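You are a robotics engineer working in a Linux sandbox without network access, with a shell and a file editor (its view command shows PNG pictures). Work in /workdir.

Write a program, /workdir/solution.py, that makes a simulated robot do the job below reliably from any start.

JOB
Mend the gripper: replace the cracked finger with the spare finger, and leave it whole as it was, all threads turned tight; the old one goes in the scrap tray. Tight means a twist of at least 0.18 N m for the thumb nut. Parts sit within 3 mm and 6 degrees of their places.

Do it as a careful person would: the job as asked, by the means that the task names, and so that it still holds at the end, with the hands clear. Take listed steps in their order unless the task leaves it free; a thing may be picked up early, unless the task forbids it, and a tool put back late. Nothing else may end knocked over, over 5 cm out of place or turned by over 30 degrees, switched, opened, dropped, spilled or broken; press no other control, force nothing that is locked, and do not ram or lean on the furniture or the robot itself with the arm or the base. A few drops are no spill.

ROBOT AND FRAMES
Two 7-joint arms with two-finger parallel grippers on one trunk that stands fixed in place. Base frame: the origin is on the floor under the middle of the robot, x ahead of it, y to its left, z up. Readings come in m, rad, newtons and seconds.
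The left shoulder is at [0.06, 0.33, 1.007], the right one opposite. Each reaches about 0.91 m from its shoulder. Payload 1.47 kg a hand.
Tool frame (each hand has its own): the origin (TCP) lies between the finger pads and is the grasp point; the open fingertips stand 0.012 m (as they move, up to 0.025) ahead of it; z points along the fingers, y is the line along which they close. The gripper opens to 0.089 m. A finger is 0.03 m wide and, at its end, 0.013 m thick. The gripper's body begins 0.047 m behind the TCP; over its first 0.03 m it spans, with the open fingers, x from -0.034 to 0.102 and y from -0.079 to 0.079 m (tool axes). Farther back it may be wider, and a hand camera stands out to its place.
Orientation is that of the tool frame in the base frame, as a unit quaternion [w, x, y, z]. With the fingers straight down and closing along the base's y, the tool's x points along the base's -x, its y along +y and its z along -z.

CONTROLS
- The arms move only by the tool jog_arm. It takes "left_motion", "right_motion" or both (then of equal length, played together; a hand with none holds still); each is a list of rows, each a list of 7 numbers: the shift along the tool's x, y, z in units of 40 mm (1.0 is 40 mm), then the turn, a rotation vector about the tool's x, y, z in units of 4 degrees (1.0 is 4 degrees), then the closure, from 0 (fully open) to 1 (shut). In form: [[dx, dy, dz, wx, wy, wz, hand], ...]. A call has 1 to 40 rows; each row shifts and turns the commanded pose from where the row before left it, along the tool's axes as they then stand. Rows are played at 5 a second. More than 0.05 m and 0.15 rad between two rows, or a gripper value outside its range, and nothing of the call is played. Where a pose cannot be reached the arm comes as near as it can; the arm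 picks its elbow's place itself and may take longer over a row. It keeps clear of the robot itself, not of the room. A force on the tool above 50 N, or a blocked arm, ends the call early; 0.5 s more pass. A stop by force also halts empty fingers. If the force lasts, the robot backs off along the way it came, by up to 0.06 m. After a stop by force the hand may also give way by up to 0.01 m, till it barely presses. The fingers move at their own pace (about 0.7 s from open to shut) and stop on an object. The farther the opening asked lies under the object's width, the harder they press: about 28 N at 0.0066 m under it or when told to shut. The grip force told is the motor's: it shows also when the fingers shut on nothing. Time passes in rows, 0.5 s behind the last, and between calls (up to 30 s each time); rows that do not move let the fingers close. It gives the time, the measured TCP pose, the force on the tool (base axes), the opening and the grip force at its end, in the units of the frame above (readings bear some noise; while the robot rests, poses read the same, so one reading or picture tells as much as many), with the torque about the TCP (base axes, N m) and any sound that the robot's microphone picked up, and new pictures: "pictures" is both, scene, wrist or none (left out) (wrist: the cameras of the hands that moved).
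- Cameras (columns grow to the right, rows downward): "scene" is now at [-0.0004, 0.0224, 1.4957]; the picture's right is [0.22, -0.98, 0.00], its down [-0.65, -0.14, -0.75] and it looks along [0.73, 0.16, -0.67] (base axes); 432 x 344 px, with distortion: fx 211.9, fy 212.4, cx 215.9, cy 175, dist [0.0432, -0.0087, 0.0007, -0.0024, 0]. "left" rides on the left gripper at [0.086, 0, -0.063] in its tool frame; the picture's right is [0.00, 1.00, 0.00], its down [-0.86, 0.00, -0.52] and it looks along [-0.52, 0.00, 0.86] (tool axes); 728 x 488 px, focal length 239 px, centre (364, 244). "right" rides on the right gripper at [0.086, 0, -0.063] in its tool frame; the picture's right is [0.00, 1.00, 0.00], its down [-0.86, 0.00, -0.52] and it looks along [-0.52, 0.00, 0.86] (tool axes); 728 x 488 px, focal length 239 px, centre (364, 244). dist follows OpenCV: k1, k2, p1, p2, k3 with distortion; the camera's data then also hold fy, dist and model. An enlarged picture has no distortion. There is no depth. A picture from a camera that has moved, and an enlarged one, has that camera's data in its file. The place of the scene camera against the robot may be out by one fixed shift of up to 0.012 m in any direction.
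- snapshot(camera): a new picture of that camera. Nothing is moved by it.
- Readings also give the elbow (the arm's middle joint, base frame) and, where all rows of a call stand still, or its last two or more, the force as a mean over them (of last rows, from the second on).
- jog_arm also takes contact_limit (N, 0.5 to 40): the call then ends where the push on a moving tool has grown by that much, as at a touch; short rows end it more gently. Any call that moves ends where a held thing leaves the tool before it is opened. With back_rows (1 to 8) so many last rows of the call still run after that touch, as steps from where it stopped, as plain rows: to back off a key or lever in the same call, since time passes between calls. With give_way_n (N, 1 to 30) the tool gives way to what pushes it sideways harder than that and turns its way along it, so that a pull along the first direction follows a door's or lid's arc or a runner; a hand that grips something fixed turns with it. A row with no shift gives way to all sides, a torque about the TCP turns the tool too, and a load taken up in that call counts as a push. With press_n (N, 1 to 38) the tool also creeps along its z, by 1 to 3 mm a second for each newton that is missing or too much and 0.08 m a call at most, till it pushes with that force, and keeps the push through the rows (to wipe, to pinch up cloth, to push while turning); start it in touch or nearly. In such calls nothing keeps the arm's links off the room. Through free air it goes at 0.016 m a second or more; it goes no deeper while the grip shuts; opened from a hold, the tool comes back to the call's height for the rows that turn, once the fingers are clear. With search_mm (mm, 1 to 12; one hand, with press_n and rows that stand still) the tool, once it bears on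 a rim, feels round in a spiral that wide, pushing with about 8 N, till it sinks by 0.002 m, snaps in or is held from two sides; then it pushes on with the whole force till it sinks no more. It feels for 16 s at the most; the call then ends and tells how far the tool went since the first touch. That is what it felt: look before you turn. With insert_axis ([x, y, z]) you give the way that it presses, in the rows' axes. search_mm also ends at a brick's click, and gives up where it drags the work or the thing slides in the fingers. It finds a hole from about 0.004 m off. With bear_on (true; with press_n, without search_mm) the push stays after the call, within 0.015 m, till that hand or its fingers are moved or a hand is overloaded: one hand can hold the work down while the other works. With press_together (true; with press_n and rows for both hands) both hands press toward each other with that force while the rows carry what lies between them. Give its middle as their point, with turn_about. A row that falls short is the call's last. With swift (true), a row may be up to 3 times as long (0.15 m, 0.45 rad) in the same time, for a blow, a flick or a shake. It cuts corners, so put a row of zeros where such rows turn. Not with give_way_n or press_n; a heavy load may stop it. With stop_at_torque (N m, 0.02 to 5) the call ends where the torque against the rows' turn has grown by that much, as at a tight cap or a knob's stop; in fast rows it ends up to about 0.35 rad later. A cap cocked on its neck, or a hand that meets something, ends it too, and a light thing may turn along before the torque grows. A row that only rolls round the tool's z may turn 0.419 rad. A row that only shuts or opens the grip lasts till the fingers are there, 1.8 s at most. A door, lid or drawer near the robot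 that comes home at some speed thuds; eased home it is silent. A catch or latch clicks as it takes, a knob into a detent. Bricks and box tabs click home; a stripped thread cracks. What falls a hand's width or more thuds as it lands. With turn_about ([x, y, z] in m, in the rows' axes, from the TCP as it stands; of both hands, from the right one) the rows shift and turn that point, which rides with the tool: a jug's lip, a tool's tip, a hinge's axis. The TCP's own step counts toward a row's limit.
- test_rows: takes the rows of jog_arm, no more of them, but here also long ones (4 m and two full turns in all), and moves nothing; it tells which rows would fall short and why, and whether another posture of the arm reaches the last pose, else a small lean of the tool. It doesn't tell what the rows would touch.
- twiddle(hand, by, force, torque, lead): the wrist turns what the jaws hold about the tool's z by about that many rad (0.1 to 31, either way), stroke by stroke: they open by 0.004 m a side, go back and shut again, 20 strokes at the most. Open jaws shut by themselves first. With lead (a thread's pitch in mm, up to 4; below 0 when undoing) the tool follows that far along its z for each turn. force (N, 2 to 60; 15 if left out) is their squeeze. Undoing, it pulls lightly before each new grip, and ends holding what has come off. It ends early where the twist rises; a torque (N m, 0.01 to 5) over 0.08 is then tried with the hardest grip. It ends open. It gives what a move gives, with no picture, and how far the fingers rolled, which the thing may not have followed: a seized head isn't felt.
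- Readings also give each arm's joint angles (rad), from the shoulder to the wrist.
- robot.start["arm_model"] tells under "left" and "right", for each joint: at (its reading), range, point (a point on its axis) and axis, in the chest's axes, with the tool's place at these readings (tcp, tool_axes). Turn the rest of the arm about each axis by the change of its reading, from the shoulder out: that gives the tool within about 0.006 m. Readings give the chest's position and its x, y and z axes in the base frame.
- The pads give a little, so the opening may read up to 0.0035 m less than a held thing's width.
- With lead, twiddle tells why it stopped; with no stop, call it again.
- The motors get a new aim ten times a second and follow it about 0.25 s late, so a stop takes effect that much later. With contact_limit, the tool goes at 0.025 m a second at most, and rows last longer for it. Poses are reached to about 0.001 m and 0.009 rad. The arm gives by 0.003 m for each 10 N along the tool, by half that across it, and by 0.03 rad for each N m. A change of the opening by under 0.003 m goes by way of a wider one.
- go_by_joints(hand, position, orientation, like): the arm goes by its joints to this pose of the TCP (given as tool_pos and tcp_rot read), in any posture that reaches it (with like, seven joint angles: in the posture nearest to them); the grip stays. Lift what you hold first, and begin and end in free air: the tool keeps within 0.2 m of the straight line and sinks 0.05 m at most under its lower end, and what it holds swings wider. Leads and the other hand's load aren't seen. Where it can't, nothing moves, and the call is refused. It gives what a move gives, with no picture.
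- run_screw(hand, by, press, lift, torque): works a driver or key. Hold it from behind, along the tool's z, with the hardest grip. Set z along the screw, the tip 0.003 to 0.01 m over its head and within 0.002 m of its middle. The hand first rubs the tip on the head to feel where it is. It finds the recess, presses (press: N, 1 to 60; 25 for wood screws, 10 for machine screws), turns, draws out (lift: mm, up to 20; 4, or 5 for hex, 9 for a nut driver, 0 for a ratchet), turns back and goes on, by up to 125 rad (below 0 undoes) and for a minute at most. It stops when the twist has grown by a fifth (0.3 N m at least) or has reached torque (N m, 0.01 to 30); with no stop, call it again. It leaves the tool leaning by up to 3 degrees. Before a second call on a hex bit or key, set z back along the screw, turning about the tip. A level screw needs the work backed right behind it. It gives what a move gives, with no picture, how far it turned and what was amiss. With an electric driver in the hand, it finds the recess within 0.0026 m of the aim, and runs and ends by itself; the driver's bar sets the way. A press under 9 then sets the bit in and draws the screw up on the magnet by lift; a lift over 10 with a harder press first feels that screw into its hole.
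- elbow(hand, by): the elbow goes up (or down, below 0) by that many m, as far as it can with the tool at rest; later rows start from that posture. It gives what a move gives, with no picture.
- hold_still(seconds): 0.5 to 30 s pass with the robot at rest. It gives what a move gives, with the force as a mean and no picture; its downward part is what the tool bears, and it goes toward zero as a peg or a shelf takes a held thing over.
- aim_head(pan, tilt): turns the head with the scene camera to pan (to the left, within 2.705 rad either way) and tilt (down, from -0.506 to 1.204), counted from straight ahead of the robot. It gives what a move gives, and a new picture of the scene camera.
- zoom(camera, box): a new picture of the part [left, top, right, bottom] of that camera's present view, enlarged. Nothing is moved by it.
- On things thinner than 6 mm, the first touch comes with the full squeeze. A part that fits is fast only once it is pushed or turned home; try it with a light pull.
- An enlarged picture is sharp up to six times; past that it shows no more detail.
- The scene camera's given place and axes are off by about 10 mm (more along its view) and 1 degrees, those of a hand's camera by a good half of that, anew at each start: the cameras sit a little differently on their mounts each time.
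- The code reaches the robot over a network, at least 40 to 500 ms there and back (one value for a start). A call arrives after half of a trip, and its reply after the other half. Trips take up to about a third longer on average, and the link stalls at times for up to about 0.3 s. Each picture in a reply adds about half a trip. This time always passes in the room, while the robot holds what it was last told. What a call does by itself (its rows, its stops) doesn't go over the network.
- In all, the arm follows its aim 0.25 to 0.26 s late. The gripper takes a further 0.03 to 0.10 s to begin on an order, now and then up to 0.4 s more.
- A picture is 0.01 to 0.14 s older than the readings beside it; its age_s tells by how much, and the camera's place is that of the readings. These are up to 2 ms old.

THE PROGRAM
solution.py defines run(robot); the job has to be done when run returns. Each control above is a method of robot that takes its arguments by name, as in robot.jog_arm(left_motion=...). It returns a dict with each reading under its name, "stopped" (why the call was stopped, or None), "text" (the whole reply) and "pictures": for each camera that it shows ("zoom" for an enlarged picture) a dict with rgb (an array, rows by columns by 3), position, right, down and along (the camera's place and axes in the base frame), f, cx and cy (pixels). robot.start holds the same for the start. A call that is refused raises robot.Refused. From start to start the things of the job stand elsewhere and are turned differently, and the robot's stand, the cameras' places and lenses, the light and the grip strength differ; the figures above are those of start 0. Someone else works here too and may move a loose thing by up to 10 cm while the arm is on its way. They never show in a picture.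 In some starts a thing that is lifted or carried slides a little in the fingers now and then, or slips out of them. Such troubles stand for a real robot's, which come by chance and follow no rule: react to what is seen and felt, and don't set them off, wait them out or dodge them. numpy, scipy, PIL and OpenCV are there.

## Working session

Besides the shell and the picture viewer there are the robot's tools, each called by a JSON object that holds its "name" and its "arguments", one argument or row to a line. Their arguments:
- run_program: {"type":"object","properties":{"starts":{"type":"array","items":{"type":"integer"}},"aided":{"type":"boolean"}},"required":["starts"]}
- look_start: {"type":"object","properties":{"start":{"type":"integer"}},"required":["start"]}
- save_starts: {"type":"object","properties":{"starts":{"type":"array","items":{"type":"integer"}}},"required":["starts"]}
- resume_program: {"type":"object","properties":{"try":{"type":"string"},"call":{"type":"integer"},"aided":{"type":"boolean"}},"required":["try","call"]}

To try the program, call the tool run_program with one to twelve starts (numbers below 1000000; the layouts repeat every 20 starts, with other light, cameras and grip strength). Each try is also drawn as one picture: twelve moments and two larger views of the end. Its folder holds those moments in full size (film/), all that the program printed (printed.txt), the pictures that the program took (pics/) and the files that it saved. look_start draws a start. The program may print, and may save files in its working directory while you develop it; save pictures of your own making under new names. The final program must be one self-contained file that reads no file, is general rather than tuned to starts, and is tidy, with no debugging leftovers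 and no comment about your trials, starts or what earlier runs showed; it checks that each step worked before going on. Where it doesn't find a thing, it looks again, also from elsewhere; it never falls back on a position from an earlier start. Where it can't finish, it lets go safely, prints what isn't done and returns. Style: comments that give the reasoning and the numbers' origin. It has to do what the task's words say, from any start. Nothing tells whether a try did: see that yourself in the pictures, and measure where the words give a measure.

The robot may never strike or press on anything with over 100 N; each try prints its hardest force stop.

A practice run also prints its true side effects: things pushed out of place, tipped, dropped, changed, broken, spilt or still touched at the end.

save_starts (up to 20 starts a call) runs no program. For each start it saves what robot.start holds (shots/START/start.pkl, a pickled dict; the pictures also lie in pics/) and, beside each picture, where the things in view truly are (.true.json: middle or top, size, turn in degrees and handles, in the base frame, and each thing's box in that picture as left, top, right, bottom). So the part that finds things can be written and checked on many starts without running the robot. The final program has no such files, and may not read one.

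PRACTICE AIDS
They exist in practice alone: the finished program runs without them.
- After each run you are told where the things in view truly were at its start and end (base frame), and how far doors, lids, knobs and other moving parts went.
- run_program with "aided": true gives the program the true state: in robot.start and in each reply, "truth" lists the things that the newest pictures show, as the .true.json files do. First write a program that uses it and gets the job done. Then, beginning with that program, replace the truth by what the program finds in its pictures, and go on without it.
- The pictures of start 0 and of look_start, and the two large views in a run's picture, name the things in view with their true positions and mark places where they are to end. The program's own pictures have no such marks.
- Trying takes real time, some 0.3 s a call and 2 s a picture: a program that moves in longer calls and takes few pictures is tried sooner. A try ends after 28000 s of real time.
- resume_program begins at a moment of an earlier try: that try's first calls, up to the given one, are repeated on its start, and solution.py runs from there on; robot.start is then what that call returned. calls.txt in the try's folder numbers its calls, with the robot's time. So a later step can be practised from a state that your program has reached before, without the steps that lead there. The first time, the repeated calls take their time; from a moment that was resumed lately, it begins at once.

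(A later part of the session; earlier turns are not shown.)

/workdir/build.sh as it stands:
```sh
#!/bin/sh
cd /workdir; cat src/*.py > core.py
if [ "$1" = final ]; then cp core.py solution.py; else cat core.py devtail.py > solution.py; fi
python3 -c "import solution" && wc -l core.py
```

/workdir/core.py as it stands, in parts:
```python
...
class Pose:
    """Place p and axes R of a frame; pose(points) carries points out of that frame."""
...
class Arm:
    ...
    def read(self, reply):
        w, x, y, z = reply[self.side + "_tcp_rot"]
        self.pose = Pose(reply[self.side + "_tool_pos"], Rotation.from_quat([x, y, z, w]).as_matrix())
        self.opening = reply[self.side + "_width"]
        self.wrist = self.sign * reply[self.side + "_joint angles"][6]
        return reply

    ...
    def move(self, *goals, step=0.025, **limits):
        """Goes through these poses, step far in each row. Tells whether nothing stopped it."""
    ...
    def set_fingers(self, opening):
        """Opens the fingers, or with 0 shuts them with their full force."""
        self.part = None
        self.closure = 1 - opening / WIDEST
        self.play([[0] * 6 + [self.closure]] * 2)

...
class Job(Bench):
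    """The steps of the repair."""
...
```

```bash
cd /workdir && cat src/70_job.py; cat devtail.py
```

```text
# ---------------------------------------------------------------- the job

BENCH, TRAY, STUD = "on the bench", "in the scrap tray", "on the stud"
DETOUR = 3.0  # the cost of setting a part down on the way, to grip it anew or with the other hand
TIGHT = 0.28  # N m: half as much again as the 0.18 asked for


class Job(Bench):
    """The steps of the repair."""

    # -- planning

    def grasps(self, arm, part):
        """Ways to grip the part: (cost, (arm, tool pose, the part's width, the fingers' opening))."""
        turns = arm.bearing(part.pose.p) - part.pose.yaw + np.arange(-2, 2.1, 0.4) if part.round else (0, np.pi)
        for (rank, (x, width)), turn, lean in itertools.product(enumerate(part.grips), turns, (0, 0.2, -0.2, 0.4, -0.4)):
            # The fingertips end 0.002 over the part's underside; a leaning hand grips nearer its lower corner.
            aside = np.clip(-0.04 * lean, -0.011, 0.011)
            height = 0.002 + (0.015 - abs(aside)) * abs(np.sin(lean))
            tool = part.pose @ downward((x, 0, height), turn, lean) @ Pose((-aside, 0, -tip_reach(width)))
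            cost = arm.strain(tool.shifted(0.025 * UP)) + 0.6 * rank + 3 * abs(lean)
            if part.round and self.on_stud(part.pose):
                cost += abs(wrap(tool.yaw - self.stud.yaw))
            cost += 0.3 * min(1.0, sum(arm.pose.apart(tool)))  # rather the hand that is near
            yield cost, (arm, tool, width, width + 0.016)
            yield cost + 0.5, (arm, tool, width, width + 0.007)

    def places(self, arm, part, hold, goal):
        """Poses in which the part may be set down, with their costs."""
        if goal == STUD:
            # Held far from its hole, a finger would pivot between the pads instead of sliding on.
            if abs(hold.inverse()((0, 0, 0.02))[0]) < 0.045:
                for turn in (0, 0.4, -0.4, np.pi) if part.round else (0,):
                    yield min(abs(turn), 0.5), self.seat(part).nudged((0, 0, 0, 0, 0, turn))
        elif goal == TRAY:
            turns = np.add.outer((0, np.pi), (0, 0.25, -0.25, 0.5, -0.5)).ravel()
            for x, y, turn in itertools.product((0, 0.012, -0.012), (0, 0.012, -0.012, 0.024, -0.024), turns):
                middle = self.tray.pose.nudged((x, y, 0.004, 0, 0, turn))
                yield 10 * np.hypot(x, y) + 0.3 * abs(np.sin(turn)), middle @ Pose((0.0365, 0, 0))
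        else:
            # Beside or before the fixture, near by, and handy for the arm that takes the part on.
            taker = self.nearest_arm(self.tray.pose.p if part is self.old else self.stud.p)
            grip = np.array([part.grips[0][0], 0, 0])
            turns = np.arange(-2, 2.1, 0.4) if part.round else np.arange(-np.pi, np.pi, np.pi / 8)
            for x, y in itertools.product(np.arange(-0.1, 0.061, 0.02), np.arange(-0.3, 0.301, 0.02)):
                point = self.fixture.pose((x, y, 0))
                cost = 3 * np.linalg.norm((point - part.pose(grip))[:2]) + 4 * max(0.0, -0.05 - x)
                for turn in turns:
                    yaw = taker.bearing(point) + turn
                    onward = taker.strain(downward(point + 0.06 * UP, yaw - turn * part.round))
                    yield cost + onward, level(point, yaw) @ Pose(-grip)

    def plan_place(self, arm, part, hold, goal, terrain):
        """The best tool pose for setting the part down, and its cost; None if there is none."""
        hand = hand_body(round(part.grips[0][1] + 0.014, 3))
        to_tool = hold.inverse()

        def extra_cost(place):
            tool = place @ to_tool
            cost = arm.strain(tool.shifted(0.025 * UP)) + tool.tilt
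            if goal != STUD and cost < np.inf:
                cost += terrain.crowding(place(part.body), (0.004, 0.008, 0.014) if goal == TRAY else (0.02, 0.03, 0.045))
            return cost + terrain.crowding(tool(hand[hand[:, 2] < 0.015] if goal == STUD else hand)) if cost < np.inf else cost

        place, cost = cheapest(self.places(arm, part, hold, goal), extra_cost)
        return place and place @ to_tool, cost

    def plan_grasp(self, part, goal):
        """The grip and the arm that best serve to take the part to its goal."""
        terrain = self.terrain(but=part)

        def extra_cost(grasp):
            arm, tool, _, opening = grasp
            cost = terrain.crowding(tool(hand_body(round(opening, 3))))
            if goal != BENCH and cost < np.inf:
                cost += min(DETOUR, self.plan_place(arm, part, self.held_as(part, tool), goal, terrain)[1])
            return cost

        arms = [self.nearest_arm(self.stud.p)] if part.round and self.on_stud(part.pose) else self.arms
        grasp, _ = cheapest([option for arm in arms for option in self.grasps(arm, part)], extra_cost)
        if grasp is None:
            raise Trouble(f"the {part.name} lies where no hand can grip it")
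        return grasp

    @staticmethod
    def held_as(part, tool):
        """The part's pose in the tool frame once the pads have centred it and squared it up."""
        hold = tool.inverse() @ part.pose
        across = np.array([0, -1.0 if part.round else np.sign(hold.R[1, 1]), 0])
        axis = hold.R[:, 2] * (1, 0, 1) / np.hypot(*hold.R[::2, 2])
        return Pose(hold.p * (1, 0, 1), np.column_stack([np.cross(across, axis), across, axis]))

    # -- picking and placing

    def pick(self, part, goal):
        """Grips the part and lifts it clear. Returns the arm that holds it, or None."""
        arm, tool, width, opening = self.plan_grasp(part, goal)
        grip = part.pose.inverse() @ tool
        if not arm.calibrated:
            self.overlook(arm, tool.p * (1, 1, 0) + self.stud.p * UP)
        self.go(arm, tool.shifted(0.015 * UP), opening)
        if self.on_stud(part.pose):
            self.align(arm)
        if not self.sight(arm, part, part.pose):
            self.find(part, arm)
            return None
        tool = part.pose @ grip
        if not arm.is_over(tool, 0.005, 0.12):  # it has been moved: plan anew
            return None

        start = arm.pose
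        if not arm.lower(tool):
            if arm.pose.p[2] - tool.p[2] > 0.004:  # it came down on something
                arm.move(arm.raised(start.p[2] - arm.pose.p[2]))
                return None
            arm.move(arm.raised(0.0015))
            tool = arm.pose
        arm.set_fingers(0)
        if abs(arm.opening - width + 0.001) < 0.004:
            arm.part, arm.hold = part, self.held_as(part, tool)
            if self.lift(arm):
                return arm
            arm.feel(tool)
        arm.set_fingers(opening)
        self.fly(arm, arm.pose)
        return None

    def lift(self, arm):
        """Draws the held part off its stud, or out from under the fixture's fingers. Tells whether it came."""
        part, terrain = arm.part, self.terrain(but=arm.part)
        body = (arm.pose @ arm.hold)(part.body)
        if self.on_stud(part.pose):
            return arm.feel(arm.raised(self.stud.p[2] + STUD_TOP + 0.004 - body[:, 2].min()))
        if terrain.depth(body, 0.004) > 0.035:
            both = np.vstack([body, arm.pose(hand_body(round(arm.opening, 3)))]) + 0.003 * UP
            shifts = [(far, self.stud.R @ rot(turn * UP) @ (far, 0, 0))
                      for far in (0.01, 0.02, 0.03, 0.045) for turn in np.arange(8) * np.pi / 4]
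            shift, _ = cheapest(shifts, lambda shift: terrain.crowding(both + shift, (0.006,)))
            if shift is not None:
                arm.feel(arm.raised(0.003), arm.raised(0.003).shifted(shift))
        return arm.feel(arm.raised(0.012))

    def place(self, arm, goal):
        """Sets the held part down at its goal or, if this grip does not allow that, on the bench."""
        part = arm.part
        for attempt in range(8):
            if not self.inspect(arm) and goal == STUD:
                goal = BENCH
            tool, cost = self.plan_place(arm, part, arm.hold, goal, self.terrain(but=part))
            if goal != BENCH and cost > DETOUR:
                goal = BENCH
                tool, cost = self.plan_place(arm, part, arm.hold, goal, self.terrain(but=part))
            if tool is None:
                raise Trouble(f"there is no room to set the {part.name} down")
            # The chamfers take up about 2 mm; the arm itself is good to 1 mm.
            if attempt and arm.is_over(tool, *((0.0012, 0.025) if goal == STUD else (0.01, 0.15))):
                height = (tool @ arm.hold).p[2]
                arm.lower(tool.shifted(-0.002 * (goal == STUD) * UP))
                if goal == STUD:
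                    self.align(arm)
                    self.inspect(arm)
                if (arm.pose @ arm.hold).p[2] - height < 0.004:
                    break
                self.lift(arm)
                continue
            self.go(arm, tool)
            if goal == STUD:
                self.align(arm)
            elif goal == TRAY:
                self.find(self.tray, arm)
            else:
                self.review(arm)
        else:
            raise Trouble(f"the {part.name} could not be set down {goal}")
        part.pose = arm.pose @ arm.hold
        arm.set_fingers(arm.opening + 0.014)
        self.fly(arm, arm.pose)
        if goal == STUD:
            self.align(arm)
        if not self.sight(arm, part, part.pose):
            self.find(part, arm)

    def lies(self, part, goal):
        """Whether the part, as last seen, is at its goal."""
        if goal == BENCH:
            return part.pose.p[2] - self.stud.p[2] < 0.02
        if goal == TRAY:
            return np.all(np.abs(self.tray.pose.inverse()(part.pose(part.body))) < (0.073, 0.053, 0.024))
        # Until it is clamped, a finger tips forward by 5 degrees and its hole stands 0.003 high.
        offset = self.seat(part).inverse() @ part.pose
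        return (self.on_stud(part.pose) and offset.p[2] < 0.0045 and offset.tilt < 0.14
                and (part.round or abs(offset.yaw) < 0.06))

    def bring(self, part, goal):
        """Takes the part to its goal, fetching it anew as often as it is moved or slips."""
        for _ in range(14):
            try:
                if part is self.nut and self.on_stud(part.pose):
                    self.unscrew()
                arm = next((arm for arm in self.arms if arm.part), None) or self.pick(part, goal)
                if arm:
                    self.place(arm, goal)
            except Slipped:
                print(f"The {part.name} slipped out; looking for it.")
                self.recover(part)
            if self.lies(part, goal):
                return
        raise Trouble(f"the {part.name} could not be put {goal}")

    def recover(self, part):
        arm = next(arm for arm in self.arms if not arm.resting)
        self.fly(arm, arm.pose)
        arm.set_fingers(0.06)
        if not (self.on_stud(part.pose) and self.sight(arm, part, self.seat(part))):
            self.find(part, arm)

    # -- the thread

    def nut_rise(self):
        """Brings the hand over the nut and measures how far that stands over its tight place."""
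        arm = self.nearest_arm(self.stud.p)
        self.go(arm, downward(self.nut.pose((0, 0, 0.045)), self.stud.yaw), 0.042)
        self.align(arm)
        guesses = [self.stud.shifted(height * UP) for height in NUT_SEAT + np.arange(-0.001, 0.01, 0.0005)]
        pose = self.measure(arm, self.nut, guesses, (0.0002, 0.0002, 0.003, 0.01, 0.01, 0))
        if pose is None:
            raise Trouble("the thumb nut is not seen on its stud")
        self.nut.pose = self.stud.shifted((pose((0, 0, self.nut.height))[2] - self.nut.height - self.stud.p[2]) * UP)
        return self.nut.pose.p[2] - self.stud.p[2] - NUT_SEAT

    def twist(self, by, torque):
        """Turns the nut, gripped over its whole height so that it cannot work out of the fingers."""
        arm = self.nearest_arm(self.stud.p)
        tool = downward(self.nut.pose((0, 0, tip_reach(0.026))), self.stud.yaw)
        arm.lower(tool)
        hold = self.held_as(self.nut, tool)
        reply = arm.twiddle(by, torque)
        if arm.opening < 0.029:  # it holds the nut, which has come off
            arm.part, arm.hold, arm.closure = self.nut, hold, 1.0
        return reply

    def unscrew(self):
        """Undoes the nut until the hand holds it free; its height is measured anew every few turns."""
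        for _ in range(8):
            self.nut_rise()
            self.twist(-15, 0.5)
            if any(arm.part for arm in self.arms):
                return
        raise Trouble("the thumb nut does not come undone")

    def tighten(self):
        """Runs the nut down until it stands at its tight height and has twice in a row borne the twist."""
        borne = 0
        for _ in range(10):
            rise = self.nut_rise()
            if borne >= 2 and rise < 0.0006:
                return
            stopped = self.twist(min(15, 2 * np.pi * max(0.0, rise) / PITCH + 6), TIGHT)["stopped"]
            borne = borne + 1 if "rose to the torque" in (stopped or "") else 0
        raise Trouble("the thumb nut could not be turned tight")

    # -- all of it

    def survey(self):
        self.find_fixture()
        for thing in (self.tray, self.spare):
            self.find(thing, next(arm for arm in self.arms if not arm.resting))

    def steps(self):
        return [("find the gripper, the scrap tray and the spare finger", self.survey),
                ("take the thumb nut off", lambda: self.bring(self.nut, BENCH)),
                ("take the collar off", lambda: self.bring(self.collar, BENCH)),
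                ("put the cracked finger in the scrap tray", lambda: self.bring(self.old, TRAY)),
                ("fit the spare finger", lambda: self.bring(self.spare, STUD)),
                ("put the collar on", lambda: self.bring(self.collar, STUD)),
                ("put the thumb nut on", lambda: self.bring(self.nut, STUD)),
                ("turn the thumb nut tight", self.tighten)]

    def stand_back(self):
        """Sets down what a hand still holds and takes both hands clear."""
        for arm in self.arms:
            try:
                if arm.part:
                    self.place(arm, BENCH)
                self.rest(arm)
            except (Trouble, Slipped, self.robot.Refused) as why:
                print(f"The {arm.side} hand could not stand back: {why}")


def run(robot):
    job = Job(robot)
    for arm in job.arms:
        arm.calibrate()
    steps = job.steps()
    try:
        while steps:
            steps[0][1]()
            steps.pop(0)
        print("The gripper is mended.")
    except (Trouble, robot.Refused) as why:
        print(f"Stopped, as {why}. Not done: {'; '.join(name for name, _ in steps)}.")
    job.stand_back()


# ======== development logging
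import time as _time, traceback as _tb
np.set_printoptions(precision=1, suppress=True, linewidth=220)
_LOG = []; _N = [0]; _T = [0.0]; _J = [None]; _Z = [0]; _TRUTH = [None]
def _log(*a):
    with open('log.txt', 'a') as f: f.write(f'[{_N[0]:3d} {_T[0]:6.1f}] ' + ' '.join(str(x) for x in a) + '\n')
def _P(p):
    if p is None: return 'None'
    j = _J[0]
    if j and j.side: p = j.stud.inverse() @ p
    return f'{p.p*1e3} y{np.degrees(p.yaw):.1f} t{np.degrees(p.tilt):.1f}'
class _Robot:
    def __init__(s, r):
        s._r = r; s.start = r.start; s.Refused = r.Refused
        if 'left' not in r.start['pictures'] or 'right' not in r.start['pictures']:
            s.start = dict(r.hold_still(seconds=0.5)); s.start['pictures'] = {k: r.snapshot(camera=k)['pictures'][k] for k in ('left', 'right', 'scene')}
    def __getattr__(s, name):
        def call(**kw):
            r = getattr(s._r, name)(**kw); _N[0] += 1; _T[0] = r.get('time_s', _T[0])
            _Z[0] += name == 'zoom'
            if r.get('truth'): _TRUTH[0] = r['truth']
            if name in ('jog_arm', 'twiddle'):
                side = kw.get('hand') or ('left' if 'left_motion' in kw else 'right')
                w, x, y, z = r[side + '_tcp_rot']; P = Pose(r[side + '_tool_pos'], Rotation.from_quat([x, y, z, w]).as_matrix())
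                o = {k: (len(v) if 'motion' in k else v) for k, v in kw.items() if k not in ('pictures', 'hand')}
                ex = [l for l in r['text'].split('\n') if not l.startswith(('left_', 'right_', 'chest', 'head', 'time', 'stopped', 'left joints', 'right joints'))]
                _log(' ', name[:3], side[0], *[f'{k[:2]}={v:.3g}' for k, v in o.items()], _P(P), 'F', np.array(r[side + '_force']), 'Tz', r[side + '_torque'][2],
                     'w', round(r[side + '_width'] * 1e3, 1), r[side + '_grip_force'], 'j3', round(r[side + '_joint angles'][2], 1), 'j7', round(r[side + '_joint angles'][6], 1), (r['stopped'] or '').replace('the force on the tool changed by as much as was asked','TOUCH')[:150].split('; the commanded')[0], *ex)
            return r
        return call
def _wrap(cls, name, show=None):
    f = getattr(cls, name)
    def g(s, *a, **k):
        nm = [getattr(x, 'name', getattr(x, 'side', x if isinstance(x, (str, float)) else '')) for x in a]
        if show is None: _log('>', name, *nm)
        r = f(s, *a, **k)
        if show: _log('=', name, *nm, show(s, a, r))
        return r
    setattr(cls, name, g)
for _n in ('pick', 'place', 'bring', 'find', 'recover', 'unscrew', 'tighten'): _wrap(Job, _n)
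_wrap(Job, 'nut_rise', lambda s, a, r: round(r * 1e3, 2))
_wrap(Job, 'plan_grasp', lambda s, a, r: f'{r[0].side} {_P(r[1])} open {r[3]:.3f}')
_wrap(Job, 'inspect', lambda s, a, r: f'{r} {a[0].hold.p*1e3} pitch {np.degrees(np.arctan2(a[0].hold.R[0,2],-a[0].hold.R[2,2])):.1f}')
_wrap(Arm, 'calibrate', lambda s, a, r: f'{s.side} {s.calibrated} {s.mount.p*1e3}')
_fit = fit_outline; _SH = [0]
def fit_outline(view, outline, pose, *a):
    p, sh = _fit(view, outline, pose, *a); _SH[0] = sh
    im = view.rgb.astype(np.uint8)[..., ::-1].copy(); pts = p(outline[:, :3])
    for q, ok in zip(view.project(pts), view.shows(pts)):
        if abs(q).max() < 5000: cv2.circle(im, (int(q[0] * 4 - 2), int(q[1] * 4 - 2)), 5, (0, 255, 0) if ok else (255, 0, 255), -1, shift=2)
    cv2.putText(im, f'{sh:.2f}', (660, 20), 0, 0.6, (0, 0, 255), 2)
    cv2.imwrite(f'fit{_N[0]:03d}.jpg', im, [1, 80])
    return p, sh
import pickle as _pk
_best = best_match
def best_match(view, outline, poses, blur):
    r = _best(view, outline, poses, blur)
    _pk.dump(dict(cam=(view.camera.p, view.camera.R), f=view.f, c=view.centre, blockers=[(p.p, p.R, b) for p, b in view.blockers], guess=(r.p, r.R),
                  outline=outline, z=_Z[0], mid=(poses[len(poses)//2].p, poses[len(poses)//2].R)), open(f'fit{_N[0]:03d}.pkl', 'wb'))
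    return r
_col = colour_fit; _CO = [0]
def colour_fit(*a):
    _CO[0] = _col(*a); return _CO[0]
_wrap(Bench, 'measure', lambda s, a, r: f'{_SH[0]:.2f} c{_CO[0]:.1f} {_P(r)}')
_sweep = sweep
def sweep(view, thing, *a):
    t = _time.process_time(); p, sc = _sweep(view, thing, *a); _log('= sweep', thing.name, f'{sc:.2f}', _P(p), f'{_time.process_time()-t:.1f}s'); return p, sc
_init = Job.__init__
def _i(s, r): _init(s, r); _J[0] = s
Job.__init__ = _i
_run = run
def run(robot):
    try: _run(_Robot(robot))
    except Exception: _log(_tb.format_exc()); print(_tb.format_exc()[-600:])
    if _J[0] and _J[0].side: _log('stud', _J[0].stud.p * 1e3, np.degrees(_J[0].stud.yaw))
```

```bash
cd /workdir && ls runs | tr '\n' ' '; cat summ.py; cat exp_nut.py; for d in runs/015_start4[0-5]; do echo == $d; grep -E "twi|nut_rise" $d/log.txt | cut -c1-260 | head -14; done
```

```text
002_start0 003_start0 004_start0 005_start0 006_start0 007_start0 008_start0 009_start0 010_start1 010_start13 010_start15 010_start16 010_start5 010_start6 011_start0 012_start1 012_start16 012_start3 012_start5 013_start2 013_start21 013_start36 013_start8 014_start10 014_start11 014_start12 014_start14 014_start17 014_start18 014_start19 014_start33 014_start35 014_start4 014_start7 014_start9 015_start40 015_start41 015_start42 015_start43 015_start45 015_start47 015_start49 015_start52 016_start40 017_start40 import sys,re,glob,numpy as np
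def vec(l):
    m=re.search(r'\[([-\d. ]+)\] (y|pitch )(-?[\d.]+)',l[12:]); return (np.array(m.group(1).split(),float),float(m.group(3))) if m else None
for d in sys.argv[1:]:
    L=open(d+'/log.txt').read().split('\n'); out=[]; hold=None; last={}
    for l in L:
        n=l[1:4].strip(); b=l[13:]
        if b.startswith('> pick'): out.append('P:'+b.split()[2][:3]); hold=None
        elif b.startswith('> recover'): out.append(f'RECOVER@{n}')
        elif b.startswith('> find') and 'tray' not in b and int(n)>14: out.append(f'FIND@{n}')
        elif b.startswith('= inspect'):
            v=vec(l)
            if 'False' in b: out.append(f'inspFail@{n}')
            elif hold and (abs(v[0]-hold[0]).max()>1.2 or abs(v[1]-hold[1])>2): out.append(f'SLID@{n}{(v[0]-hold[0]).round(1)}{v[1]-hold[1]:.0f}')
            hold=v
        elif b.startswith('= measure') and 'None' in b: out.append(f'none@{n}:{b.split()[3][:3]}')
        elif 'stopped in' in b:
            v=vec(l); out.append(f'T@{n}(z{v[0][2]:.0f})' if 'TOUCH' in b else f'STOP@{n}:{b.split("stopped in")[1][:70]}')
        elif 'Traceback' in l: out.append('CRASH')
        elif b.strip().startswith('twi'):
            out.append('tw'+re.search(r'rolled: (\S+)',b).group(1)[:4]+('!' if 'rose to' in b else '')+('off' if 'come off' in b else ''))
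        if re.search(r'sound|thud|crack[s ]|click|heard',b) and 'cracked' not in b: out.append(f'SOUND@{n}')
        if b.startswith('= measure') and 'None' not in b:
            k=b.split()[3]; sh=float(re.search(r' (\d\.\d\d) ',b).group(1)); last[k]=min(last.get(k,1),sh)
    print(d.split('/')[-1],' '.join(out),'| min',last)

def _run(robot):
    job = Job(robot); arm = job.arms[0]
    def show(tag, r=None):
        r = robot.hold_still(seconds=0.5) if r is None else r
        arm.read(r); print(tag, 'z %.1f' % (arm.pose.p[2] * 1e3 - 740), 'yaw %.0f' % np.degrees(arm.pose.yaw), 'F', np.array(r['left_force']), 'T', np.array(r['left_torque']) * 100, 'w %.1f' % (arm.opening * 1e3), (r['stopped'] or '')[:40])
    show('start')
    arm.set_fingers(0); show('shut')
    for k in range(10):
        r = robot.jog_arm(left_motion=[[0, 0, 0, 0, 0, -2, 1], [0, 0, 0, 0, 0, 0, 1]], pictures='none'); show(f'turn{k}', r)
    for k in range(3):
        r = robot.jog_arm(left_motion=[[0, 0, -0.025, 0, 0, 0, 1], [0] * 6 + [1], [0] * 6 + [1]], pictures='none'); show(f'up{k}', r)
    for k in range(8):
        r = robot.jog_arm(left_motion=[[0, 0, 0, 0, 0, -2, 1], [0, 0, 0, 0, 0, 0, 1]], pictures='none'); show(f'turn{k}', r)
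    r = robot.jog_arm(left_motion=[[0, 0, -0.04, 0, 0, 0, 1]] * 3, pictures='none'); show(f'up', r)
== runs/015_start40
[ 15   23.9] = nut_rise 0.02
[ 17   91.2]   twi l by=-15 le=-1 to=0.5 [ 0.1  0.4 96.3] y139.6 t0.5 F [ 0.4 -0.2  0.3] Tz -0.02 w 38.8 0.0 j3 -0.6 j7 2.6  fingers rolled: -14.992 strokes: 6
[ 22   98.7] = nut_rise 2.48
[ 24  166.5]   twi l by=-15 le=-1 to=0.5 [ 0.3  0.7 96.4] y139.7 t0.5 F [1.  0.1 0. ] Tz 0.02 w 38.1 0.0 j3 -0.5 j7 2.7  fingers rolled: -14.992 strokes: 6
[ 29  174.0] = nut_rise 4.8
[ 31  241.1]   twi l by=-15 le=-1 to=0.5 [-0.8  0.6 99.6] y149.9 t0.5 F [-1.2 -0.8  0.3] Tz -0.01 w 38.4 0.0 j3 -0.4 j7 2.8  fingers rolled: -12.043 strokes: 7
[ 36  248.6] = nut_rise 6.11
[ 38  283.7]   twi l by=-15 le=-1 to=0.5 [-0.3  0.6 98.8] y12.4 t0.6 F [-0.1 -0.5  0.5] Tz -0.03 w 37.7 0.1 j3 0.0 j7 0.6 it turns too hard, or the strokes slip, at about 0.43 N m fingers rolled: -2.67 strokes: 4
[ 43  287.6] = nut_rise 6.18
[ 45  323.1]   twi l by=-15 le=-1 to=0.5 [ -1.5   0.5 100.3] y12.1 t0.4 F [-0.2 -1.  -0.1] Tz 0.02 w 38.7 0.0 j3 0.0 j7 0.6 it turns too hard, or the strokes slip, at about 0.41 N m fingers rolled: -2.67 strokes: 4
[ 50  327.2] = nut_rise 6.27
[ 52  364.0]   twi l by=-15 le=-1 to=0.5 [-0.   0.4 98.8] y12.2 t0.2 F [0.8 0.1 0.4] Tz 0.0 w 37.8 0.1 j3 0.0 j7 0.6 it turns too hard, or the strokes slip, at about 0.45 N m fingers rolled: -2.67 strokes: 4
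[ 57  367.9] = nut_rise 6.07
[ 59  402.8]   twi l by=-15 le=-1 to=0.5 [-1.   0.  96.6] y12.7 t0.2 F [ 0.1  0.4 -0.5] Tz 0.0 w 37.8 0.1 j3 0.0 j7 0.6 it turns too hard, or the strokes slip, at about 0.44 N m fingers rolled: -2.67 strokes: 4
== runs/015_start41
[ 15   21.6] = nut_rise 0.54
[ 17   88.7]   twi l by=-15 le=-1 to=0.5 [-0.1  0.2 97.5] y140.0 t0.8 F [ 1.  -0.4  0.2] Tz -0.01 w 38.8 0.0 j3 -0.6 j7 2.6  fingers rolled: -14.992 strokes: 6
[ 22   95.7] = nut_rise 2.35
[ 24  162.6]   twi l by=-15 le=-1 to=0.5 [-0.6 -0.7 96.3] y139.8 t0.9 F [ 0.2  0.2 -0.1] Tz 0.0 w 37.9 0.2 j3 -0.4 j7 2.7  fingers rolled: -14.992 strokes: 6
[ 29  169.7] = nut_rise 4.89
[ 31  235.6]   twi l by=-15 le=-1 to=0.5 [ 0.5  0.9 99.6] y150.0 t0.1 F [ 0.5 -0.3 -0.6] Tz 0.01 w 39.2 0.0 j3 -0.4 j7 2.9  fingers rolled: -12.043 strokes: 7
[ 34  240.8] = nut_rise 6.13
[ 36  317.7]   twi l by=-15 le=-1 to=0.5 [ 0.4 -0.7 99.1] y138.7 t0.3 F [ 0.5  0.1 -0.4] Tz -0.01 w 37.6 0.1 j3 -0.4 j7 2.7  fingers rolled: -14.992 strokes: 6
[ 41  325.0] = nut_rise 6.17
[ 43  401.6]   twi l by=-15 le=-1 to=0.5 [ -0.6   0.6 101.8] y139.2 t0.7 F [-0.2 -0.8  0.2] Tz 0.01 w 38.8 0.0 j3 -0.4 j7 2.7  fingers rolled: -14.992 strokes: 6
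[ 48  408.5] = nut_rise 6.02
[ 50  456.7]   twi l by=-15 le=-1 to=0.5 [-0.1 -0.  99.6] y16.9 t0.0 F [-0.1  0.7  1. ] Tz 0.03 w 38.9 0.0 j3 -0.0 j7 0.7 it turns too hard, or the strokes slip, at about 0.42 N m fingers rolled: -6.266 strokes: 5
[ 55  460.2] = nut_rise 6.03
[ 57  541.6]   twi l by=-15 le=-1 to=0.5 [ -0.8   0.4 103.1] y110.1 t0.2 F [ 0.7 -0.5  0.4] Tz -0.04 w 38.6 0.1 j3 -0.3 j7 2.2 it turns too hard, or the strokes slip, at about 0.46 N m fingers rolled: -14.294 strokes: 7
== runs/015_start42
[ 19   45.7] = nut_rise -0.17
[ 21  113.2]   twi r by=-15 le=-1 to=0.5 [ 0.1 -1.  95.9] y139.2 t0.4 F [0.2 0.1 0.4] Tz -0.02 w 38.8 0.0 j3 0.3 j7 -1.8  fingers rolled: -14.992 strokes: 6
[ 26  120.4] = nut_rise 2.1
[ 28  187.6]   twi r by=-15 le=-1 to=0.5 [-1.7 -0.1 98.7] y139.1 t0.6 F [-0.1 -0.4  0.5] Tz -0.03 w 38.1 0.1 j3 0.4 j7 -1.8  fingers rolled: -14.992 strokes: 6
[ 33  194.7] = nut_rise 4.75
[ 35  257.0]   twi r by=-15 le=-1 to=0.5 [-0.5 -1.4 98.2] y177.0 t0.3 F [ 0.9 -0.2 -0.7] Tz 0.01 w 38.6 0.0 j3 0.5 j7 -2.4 it turns too hard, or the strokes slip, at about 0.45 N m fingers rolled: -12.217 strokes: 6
[ 40  265.4] = nut_rise 6.11
[ 42  303.4]   twi r by=-15 le=-1 to=0.5 [ -0.7   0.3 101.8] y176.8 t0.1 F [-0.5 -0.1  0.4] Tz -0.02 w 38.6 0.0 j3 0.5 j7 -2.4 it turns too hard, or the strokes slip, at about 0.44 N m fingers rolled: -5.917 strokes: 4
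[ 47  311.6] = nut_rise 6.19
[ 49  347.6]   twi r by=-15 le=-1 to=0.5 [ 0.5 -0.5 98.5] y59.1 t0.2 F [ 0.9 -0.4  1. ] Tz 0.0 w 38.6 0.1 j3 0.2 j7 -0.5 it turns too hard, or the strokes slip, at about 0.42 N m fingers rolled: -3.735 strokes: 4
[ 54  352.6] = nut_rise 6.07
[ 56  387.1]   twi r by=-15 le=-1 to=0.5 [-1.1 -0.5 97.5] y59.0 t0.2 F [-0.8  0.  -0.1] Tz 0.02 w 38.7 0.0 j3 0.2 j7 -0.5 it turns too hard, or the strokes slip, at about 0.43 N m fingers rolled: -3.735 strokes: 4
[ 61  392.1] = nut_rise 6.02
[ 63  427.1]   twi r by=-15 le=-1 to=0.5 [-1.4 -1.  99.7] y58.9 t0.3 F [ 0.3 -0.1 -0.4] Tz -0.02 w 38.8 0.1 j3 0.2 j7 -0.5 it turns too hard, or the strokes slip, at about 0.47 N m fingers rolled: -3.735 strokes: 4
== runs/015_start43
[ 16   35.5] = nut_rise -0.13
[ 18  103.0]   twi r by=-15 le=-1 to=0.5 [-1.4  0.1 97. ] y140.2 t0.4 F [ 0.5 -0.3 -0.5] Tz 0.04 w 39.0 0.0 j3 0.3 j7 -1.9  fingers rolled: -14.992 strokes: 6
[ 23  110.2] = nut_rise 2.5
[ 25  176.9]   twi r by=-15 le=-1 to=0.5 [-0.2 -1.3 97.7] y140.2 t0.8 F [ 0.4  0.2 -0.9] Tz 0.03 w 38.5 0.0 j3 0.3 j7 -1.9  fingers rolled: -14.992 strokes: 6
[ 30  184.0] = nut_rise 4.66
[ 32  223.2]   twi r by=-15 le=-1 to=0.5 [  0.3  -1.  103.7] y-170.5 t0.6 F [ 0.1  0.4 -1.6] Tz 0.0 w 25.3 27.9 j3 0.5 j7 -2.7 it has come off its thread and is still held fingers rolled: -9.599 strokes: 4
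== runs/015_start45
[ 18   24.3] = nut_rise -0.27
[ 20   89.7]   twi l by=-15 le=-1 to=0.5 [-0.7  0.7 96. ] y119.7 t0.9 F [-0.4 -0.8  0.4] Tz 0.0 w 38.7 0.1 j3 -0.1 j7 2.6  fingers rolled: -14.661 strokes: 6
[ 25   96.0] = nut_rise 2.58
[ 27  160.7]   twi l by=-15 le=-1 to=0.5 [ 0.1  0.8 99. ] y119.4 t0.7 F [ 0.  -0.2 -0.3] Tz -0.02 w 38.8 0.1 j3 -0.3 j7 2.6  fingers rolled: -14.661 strokes: 6
[ 32  167.0] = nut_rise 4.75
[ 34  217.3]   twi l by=-15 le=-1 to=0.5 [  0.2   0.7 105.8] y129.8 t0.4 F [ 0.4 -0.3  0. ] Tz -0.01 w 26.0 27.5 j3 -0.3 j7 2.8 it has come off its thread and is still held fingers rolled: -11.694 strokes: 5
```

```bash
cd /workdir && sed -n 28,45p runs/015_start40/calls.txt | cut -c1-150; sed -n 30,40p runs/015_start41/calls.txt | cut -c1-100;  sed -n 36,44p runs/015_start42/calls.txt | cut -c1-100; cat runs/017_start40/printed.txt | cut -c1-120
```

```text
28 174.2 s zoom
29 174.5 s zoom
30 178.4 s jog_arm
31 241.1 s twiddle
32 242.2 s jog_arm
33 243.3 s jog_arm
34 248.6 s jog_arm
35 248.8 s zoom
36 249.2 s zoom
37 252.6 s jog_arm
38 283.7 s twiddle
39 285.1 s jog_arm
40 286.3 s jog_arm
41 287.6 s jog_arm
42 287.8 s zoom
43 288.1 s zoom
44 292.0 s jog_arm
45 323.1 s twiddle
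30 173.4 s jog_arm
31 235.6 s twiddle
32 240.8 s jog_arm
33 240.9 s zoom
34 241.0 s zoom
35 244.5 s jog_arm
36 317.7 s twiddle
37 318.8 s jog_arm
38 320.0 s jog_arm
39 325.0 s jog_arm
40 325.1 s zoom
36 258.3 s jog_arm
37 259.3 s jog_arm
38 265.4 s jog_arm
39 265.5 s zoom
40 265.8 s zoom
41 269.2 s jog_arm
42 303.4 s twiddle
43 304.5 s jog_arm
44 305.5 s jog_arm
start z 103.9 yaw -1 F [ 0.4 -0.2 -0.5] T [ 0. -1.  3.] w 41.6 
shut z 104.2 yaw -1 F [-1.2  2.2  0.9] T [4. 3. 3.] w 25.7 
turn0 z 103.2 yaw 7 F [0.2 2.1 0.9] T [  0.   3. -22.] w 26.0 
turn1 z 102.8 yaw 15 F [0.9 5.  0.1] T [  1.   1. -16.] w 26.0 
turn2 z 101.5 yaw 23 F [-0.5  3.2  0. ] T [ -4.  -1. -17.] w 25.1 
turn3 z 101.5 yaw 31 F [ 1.2  2.2 -0.1] T [ -2.   1. -32.] w 25.6 
turn4 z 102.0 yaw 39 F [0.5 2.2 0.3] T [  4.   3. -22.] w 26.0 
turn5 z 101.9 yaw 47 F [-3.3  3.6 -0.2] T [ -1.   8. -13.] w 25.9 
turn6 z 101.9 yaw 55 F [-2.5  5.3  0.5] T [ -4.  -5. -33.] w 25.0 
turn7 z 102.4 yaw 63 F [-2.6  2.7  0.4] T [ -3.   1. -29.] w 25.6 
turn8 z 102.4 yaw 71 F [-1.4  0.4 -0.1] T [ -1.  -2. -23.] w 26.1 
turn9 z 102.3 yaw 79 F [-2.4  1.9  0.9] T [-5. -4. -5.] w 25.4 
up0 z 103.9 yaw 79 F [-0.4 -0.1 -0.3] T [ 0.  1. -3.] w 25.4 
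up1 z 104.3 yaw 79 F [-0.6  0.  -0.9] T [-1. -5. -3.] w 25.3 
up2 z 106.8 yaw 79 F [ 0.1  0.  -1. ] T [0. 2. 1.] w 25.3 
turn0 z 106.3 yaw 87 F [ 0.  -0.1 -1.1] T [-2.  3.  0.] w 25.3 
turn1 z 105.4 yaw 95 F [-0.3 -0.3 -1.1] T [0. 1. 4.] w 25.3 
turn2 z 105.3 yaw 103 F [0.1 0.4 0.1] T [-2.  0. -4.] w 25.3 
turn3 z 104.9 yaw 111 F [-0.3 -0.4 -1.2] T [ 1. -2.  1.] w 25.3 
turn4 z 103.2 yaw 119 F [-0.2  0.4 -0.5] T [-1. -1. -1.] w 25.3 
turn5 z 104.6 yaw 128 F [ 0.1  0.8 -0.1] T [5. 0. 1.] w 25.3 
turn6 z 106.0 yaw 135 F [-0.5 -0.5 -0.6] T [2. 1. 3.] w 25.3 
turn7 z 106.6 yaw 143 F [-0.4  0.2 -0.4] T [4. 2. 0.] w 25.3 
up z 111.3 yaw 143 F [ 0.6 -0.2 -1.1] T [-2.  0.  2.] w 25.3 
```

```bash
cd /workdir && cat > exp_nut.py <<'EOF'

def _run(robot):
    job = Job(robot); arm = min(job.arms, key=lambda a: a.pose.p[2]); S = arm.side
    def show(tag, r=None):
        r = robot.hold_still(seconds=0.5) if r is None else r
        arm.read(r); print(tag, 'z %.1f' % (arm.pose.p[2] * 1e3 - 740), 'yaw %.0f' % np.degrees(arm.pose.yaw), 'F', np.array(r[S + '_force']), 'Tz %.2f' % r[S + '_torque'][2], 'w %.1f' % (arm.opening * 1e3), (r['stopped'] or '')[:20])
    def jog(rows, **k): return robot.jog_arm(**{S + '_motion': rows}, pictures='none', **k)
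    arm.move(Pose([*arm.pose.p[:2], 0.74 + 0.0995], arm.pose.R))
    arm.set_fingers(0); show('shut')
    for k in range(6):
        r = jog([[0, 0, -0.05, 0, 0, 0, 1]] * 3, contact_limit=5); show('pull', r)
        if not r['stopped']: break
        for _ in range(3):
            r = jog([[0, 0, -0.005, 0, 0, -2, 1]] * 2 + [[0] * 6 + [1]]); show('turn', r)
EOF
./build.sh; cat core.py devtail.py exp_nut.py > solution.py
```

```text
1235 core.py
```

{"name": "resume_program", "arguments": {
  "try": "015_start40",
  "call": 37
}}

```text
start 40: the program ran to its end; ended at 237 s after 12 calls; force stops 0; side effects: gr nut r is still touched; picture: runs/018_start40/film.png
truly, at the start (base frame, m): orange finger middle [0.621, 0.136, 0.794], turned -90.0 degrees; clamp collar middle [0.657, 0.136, 0.804], turned -90.0 degrees; spare finger middle [0.54, -0.102, 0.746], turned -169.0 degrees; clamp collar middle [0.657, 0.064, 0.804], turned -90.0 degrees; thumb nut middle [0.657, 0.136, 0.817], turned -90.0 degrees; thumb nut middle [0.657, 0.064, 0.817], turned -90.0 degrees; cracked finger middle [0.621, 0.064, 0.794], turned -90.0 degrees; scrap tray top [0.66, 0.34, 0.744], turned 90.0 degrees; scrap tray middle [0.66, 0.34, 0.754], turned -90.0 degrees
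truly, at the end (base frame, m): orange finger middle [0.621, 0.136, 0.794], turned -90.0 degrees; clamp collar middle [0.657, 0.136, 0.804], turned -90.0 degrees; spare finger middle [0.54, -0.102, 0.746], turned -169.0 degrees; clamp collar middle [0.657, 0.064, 0.804], turned -90.0 degrees; thumb nut middle [0.657, 0.136, 0.817], turned -90.0 degrees; thumb nut middle [0.656, 0.062, 0.83], turned 26.0 degrees; cracked finger middle [0.621, 0.064, 0.794], turned -90.0 degrees; scrap tray top [0.66, 0.34, 0.744], turned 90.0 degrees; scrap tray middle [0.66, 0.34, 0.754], turned -90.0 degrees; leaflet middle [1.004, -0.014, 0.873], turned -91.0 degrees
shut z 99.9 yaw -1 F [-1.5  1.9  1.2] Tz 0.03 w 25.7 
pull z 100.4 yaw -1 F [-1.2  1.9  0.3] Tz -0.01 w 25.7 stopped in row 3 (le
turn z 100.0 yaw 15 F [-0.9  2.8 -0.5] Tz 0.02 w 25.7 
turn z 99.4 yaw 31 F [-0.5  2.7 -0.4] Tz -0.03 w 25.7 
turn z 100.5 yaw 47 F [0.  1.9 0. ] Tz 0.00 w 25.7 
pull z 106.5 yaw 47 F [ 0.9  0.3 -0.5] Tz 0.00 w 25.7
```

{"name": "resume_program", "arguments": {
  "try": "015_start41",
  "call": 35
}}

```text
start 41: the program ran to its end; ended at 228 s after 12 calls; force stops 0; side effects: gr nut r is still touched; picture: runs/019_start41/film.png
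truly, at the start (base frame, m): orange finger middle [0.62, 0.136, 0.794], turned -90.0 degrees; clamp collar middle [0.657, 0.136, 0.804], turned -90.0 degrees; spare finger middle [0.68, -0.135, 0.746], turned 57.0 degrees; clamp collar middle [0.657, 0.064, 0.804], turned -90.0 degrees; thumb nut middle [0.657, 0.136, 0.817], turned -90.0 degrees; thumb nut middle [0.657, 0.064, 0.817], turned -90.0 degrees; cracked finger middle [0.62, 0.064, 0.794], turned -90.0 degrees; scrap tray top [0.66, 0.34, 0.744], turned 90.0 degrees
truly, at the end (base frame, m): orange finger middle [0.62, 0.136, 0.794], turned -90.0 degrees; clamp collar middle [0.657, 0.136, 0.804], turned -90.0 degrees; spare finger middle [0.68, -0.135, 0.746], turned 57.0 degrees; clamp collar middle [0.657, 0.064, 0.804], turned -90.0 degrees; thumb nut middle [0.657, 0.136, 0.817], turned -90.0 degrees; thumb nut middle [0.657, 0.063, 0.83], turned 24.0 degrees; cracked finger middle [0.62, 0.064, 0.794], turned -90.0 degrees; scrap tray top [0.66, 0.34, 0.744], turned 90.0 degrees; scrap tray middle [0.66, 0.34, 0.754], turned -90.0 degrees; leaflet middle [0.96, 0.186, 0.873], turned -78.0 degrees
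shut z 100.1 yaw -0 F [-2.1  3.4  0.8] Tz 0.00 w 26.1 
pull z 100.5 yaw -1 F [0.8 2.3 1. ] Tz -0.01 w 26.1 stopped in row 3 (le
turn z 100.4 yaw 16 F [0.  3.5 0.5] Tz 0.00 w 26.1 
turn z 100.5 yaw 31 F [0.4 3.3 0.3] Tz 0.02 w 26.1 
turn z 101.6 yaw 48 F [ 2.2  2.9 -0.8] Tz 0.01 w 26.1 
pull z 106.5 yaw 47 F [-0.6  0.5 -0.8] Tz 0.03 w 26.1
```

{"name": "resume_program", "arguments": {
  "try": "015_start42",
  "call": 41
}}

```text
start 42: the program ran to its end; ended at 282 s after 12 calls; force stops 0; side effects: gr nut r is still touched; picture: runs/020_start42/film.png
truly, at the start (base frame, m): orange finger middle [0.621, 0.036, 0.794], turned -90.0 degrees; clamp collar middle [0.657, 0.036, 0.804], turned -90.0 degrees; spare finger middle [0.603, -0.207, 0.746], turned 105.0 degrees; clamp collar middle [0.657, -0.036, 0.804], turned -90.0 degrees; thumb nut middle [0.657, 0.036, 0.817], turned -90.0 degrees; thumb nut middle [0.657, -0.036, 0.817], turned -90.0 degrees; cracked finger middle [0.621, -0.036, 0.794], turned -90.0 degrees; scrap tray top [0.66, 0.24, 0.744], turned 90.0 degrees
truly, at the end (base frame, m): orange finger middle [0.621, 0.036, 0.794], turned -90.0 degrees; clamp collar middle [0.657, 0.036, 0.804], turned -90.0 degrees; spare finger middle [0.603, -0.207, 0.746], turned 105.0 degrees; clamp collar middle [0.657, -0.036, 0.804], turned -90.0 degrees; thumb nut middle [0.657, 0.036, 0.817], turned -90.0 degrees; thumb nut middle [0.656, -0.037, 0.831], turned 77.0 degrees; cracked finger middle [0.621, -0.036, 0.794], turned -90.0 degrees; scrap tray top [0.66, 0.24, 0.744], turned 90.0 degrees; scrap tray middle [0.66, 0.24, 0.754], turned -90.0 degrees; leaflet middle [0.96, 0.026, 0.873], turned -93.0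 degrees
shut z 99.3 yaw -88 F [2.9 1.1 0.1] Tz -0.01 w 26.0 
pull z 99.3 yaw -88 F [-0.4 -0.9  0.1] Tz -0.01 w 26.0 stopped in row 3 (ri
turn z 99.3 yaw -71 F [2.7 0.9 0.2] Tz -0.03 w 26.0 
turn z 101.5 yaw -56 F [2.9 0.9 0. ] Tz -0.02 w 26.0 
turn z 102.0 yaw -40 F [ 2.9  1.1 -0.1] Tz 0.01 w 26.0 
pull z 110.1 yaw -40 F [ 0.6 -0.1  0.3] Tz 0.02 w 26.0
```

```bash
cd /workdir && cat ed.py fitlib.py mont.py; grep -nE "measure|sweep|> " runs/014_start9/log.txt | sed -n 28,75p | cut -c1-130
```

```text
import glob
def sub(old,new,count=1):
    hits=[f for f in glob.glob('/workdir/src/*.py')+['/workdir/devtail.py'] if old in open(f).read()]
    assert len(hits)==1,(hits,old)
    s=open(hits[0]).read(); assert s.count(old)==count,(s.count(old),old)
    open(hits[0],'w').write(s.replace(old,new))
from core import *
import pickle,glob,re
from PIL import Image
def load(d,n):
    D=pickle.load(open(f'{d}/fit{n:03d}.pkl','rb')); zs=sorted(glob.glob(d+'/pics/*_zoom.png'))
    rgb=np.array(Image.open(zs[D['z']-1]).convert('RGB'))
    v=View(dict(rgb=rgb,f=D['f'],cx=D['c'][0],cy=D['c'][1]),Pose(*D['cam']),[(Pose(p,R),b) for p,R,b in D['blockers']])
    return v,Pose(*D['guess']),D
def fits(pattern,name):
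    for d in sorted(glob.glob(pattern)):
        L=open(d+'/log.txt').read().split('\n')
        for i,l in enumerate(L):
            if '= measure' in l and name in l: yield d,int(l[1:4]),'None' not in l,'= inspect' in L[i+1]
import sys,cv2,numpy as np
def mont(out,files,cols=2,scale=1.0):
    ims=[cv2.imread(f) if isinstance(f,str) else f for f in files]
    H=max(i.shape[0] for i in ims);W=max(i.shape[1] for i in ims)
    o=[]
    for f,i in zip(files,ims):
        c=np.zeros((H,W,3),np.uint8);c[:i.shape[0],:i.shape[1]]=i
        if scale!=1: c=cv2.resize(c,None,fx=scale,fy=scale,interpolation=cv2.INTER_AREA)
        if isinstance(f,str): cv2.putText(c,f.split('/')[-1][:-4],(3,14),0,0.45,(255,255,0),1)
        o.append(c)
    while len(o)%cols: o.append(np.zeros_like(o[0]))
    cv2.imwrite(out,np.vstack([np.hstack(o[i:i+cols]) for i in range(0,len(o),cols)]))
if __name__=='__main__':
    mont('v/m.png',sys.argv[3:],int(sys.argv[1]),float(sys.argv[2]))
58:[ 47  258.5] > bring collar on the bench
59:[ 47  258.5] > pick collar on the bench
62:[ 49  261.6] = measure right gripper   0.94 c1.0 [ 1.6 35.4 -0.6] y-0.4 t0.2
63:[ 50  261.6] = measure right collar   0.99 c1.0 [ 0.8  0.1 61. ] y-0.0 t0.2
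67:[ 53  269.9] > place right on the bench
68:[ 54  269.9] = measure right collar   1.00 c1.0 [ 1.9  1.7 76.8] y3.3 t0.2
71:[ 56  274.1] = sweep thumb nut 0.11 [ -36.2 -125.7    0. ] y-0.2 t0.0 0.0s
72:[ 57  274.1] = measure right thumb nut   0.85 c0.8 [ -38.4 -125.9   -0.1] y-0.2 t0.0
73:[ 58  274.1] = sweep spare finger 0.31 [  29.8 -183.6    0. ] y-144.2 t0.0 0.3s
74:[ 59  274.1] = measure right spare finger   0.97 c1.0 [  30.2 -184.8    0.1] y-145.2 t0.2
75:[ 60  274.1] = measure right collar   1.00 c1.0 [-62.  -63.5  38.2] y68.6 t0.1
80:[ 64  285.7] = measure right collar   1.00 c1.0 [-60.  -64.8   0.5] y69.0 t0.0
81:[ 64  285.7] > bring cracked finger in the scrap tray
82:[ 64  285.7] > pick cracked finger in the scrap tray
87:[ 68  300.6] = measure left gripper   0.94 c1.0 [ 0.3 36.6  1. ] y-0.1 t0.3
88:[ 69  300.6] = measure left cracked finger   0.99 c1.0 [ 0.3 -0.5 50.5] y-0.8 t2.3
92:[ 72  314.2] > place left in the scrap tray
93:[ 73  314.2] = measure left cracked finger   0.93 c1.0 [-0.   0.7 84.4] y-0.6 t1.9
96:[ 74  319.1] > find scrap tray left
97:[ 75  319.1] = sweep scrap tray 0.46 [  9.3 277.1   0. ] y-0.2 t0.0 0.7s
98:[ 76  319.1] = measure left cracked finger   0.91 c1.0 [ 43.2 276.9  35.6] y-0.5 t0.1
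103:[ 80  328.1] = measure left cracked finger   1.00 c1.0 [ 45.4 276.5   4.5] y-0.1 t0.1
104:[ 80  328.1] > bring spare finger on the stud
105:[ 80  328.1] > pick spare finger on the stud
109:[ 83  339.8] = measure right spare finger   0.99 c1.0 [  30.6 -184.3    0.1] y-145.5 t0.1
113:[ 86  348.6] > place right on the stud
114:[ 87  348.6] = measure right spare finger   0.82 c0.9 [  29.9 -183.2   11.3] y-145.6 t0.2
117:[ 89  354.1] = sweep thumb nut 0.33 [ -38.5 -122.9    0. ] y-0.2 t0.0 0.0s
118:[ 90  354.1] = measure right thumb nut   1.00 c1.0 [ -38.4 -123.4   -0.3] y-0.2 t0.0
119:[ 91  354.1] = sweep collar 0.20 [ -24.3 -132.5    0. ] y-0.2 t0.0 0.0s
120:[ 92  354.1] = measure right collar   0.72 c0.8 [ -21.8 -133.1   -0.1] y-0.2 t0.0
121:[ 93  354.1] = measure right spare finger   0.91 c1.0 [  54.3 -133.9   36.5] y101.1 t0.5
126:[ 97  364.8] = measure right spare finger   0.97 c1.0 [  56.1 -137.4    0. ] y100.5 t0.1
127:[ 97  364.8] > pick spare finger on the stud
130:[ 99  371.9] = measure right spare finger   0.97 c1.0 [  56.7 -136.7   -0.4] y100.5 t0.1
134:[102  380.7] > place right on the stud
135:[103  380.7] = measure right spare finger   0.88 c1.0 [  57.1 -136.3   10.5] y100.5 t0.2
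138:[105  385.6] = measure right gripper   0.93 c1.0 [ 1.5 35.1  0.3] y-0.5 t0.3
139:[106  385.6] = measure right spare finger   0.84 c1.0 [-0.4  0.7 85. ] y-0.1 t0.2
142:[108  391.6] = measure right gripper   0.97 c1.0 [ 0.7 34.7 -0. ] y-0.2 t0.3
143:[109  391.6] = measure right spare finger   0.85 c1.0 [-0.5  0.2 48.2] y0.3 t0.2
147:[112  395.2] = measure right gripper   0.96 c1.0 [-1.  35.1  0.8] y-0.2 t0.3
148:[113  395.2] = measure right spare finger   0.89 c1.0 [-1.3  0.2 47.9] y0.3 t1.6
149:[113  395.2] > bring collar on the stud
150:[113  395.2] > pick collar on the stud
154:[116  401.9] = measure right collar   0.78 c0.8 [ -20.7 -130.4   -0. ] y-0.2 t0.0
158:[119  410.5] > place right on the stud
159:[120  410.5] = measure right collar   0.56 c0.0 None
```

```bash
cd /workdir && python3 mont.py 2 0.6 runs/014_start9/fit057.jpg runs/014_start9/fit064.jpg runs/014_start9/fit092.jpg runs/014_start9/fit116.jpg runs/014_start14/fit216.jpg runs/014_start14/fit222.jpg
```

```text
(no output)
```

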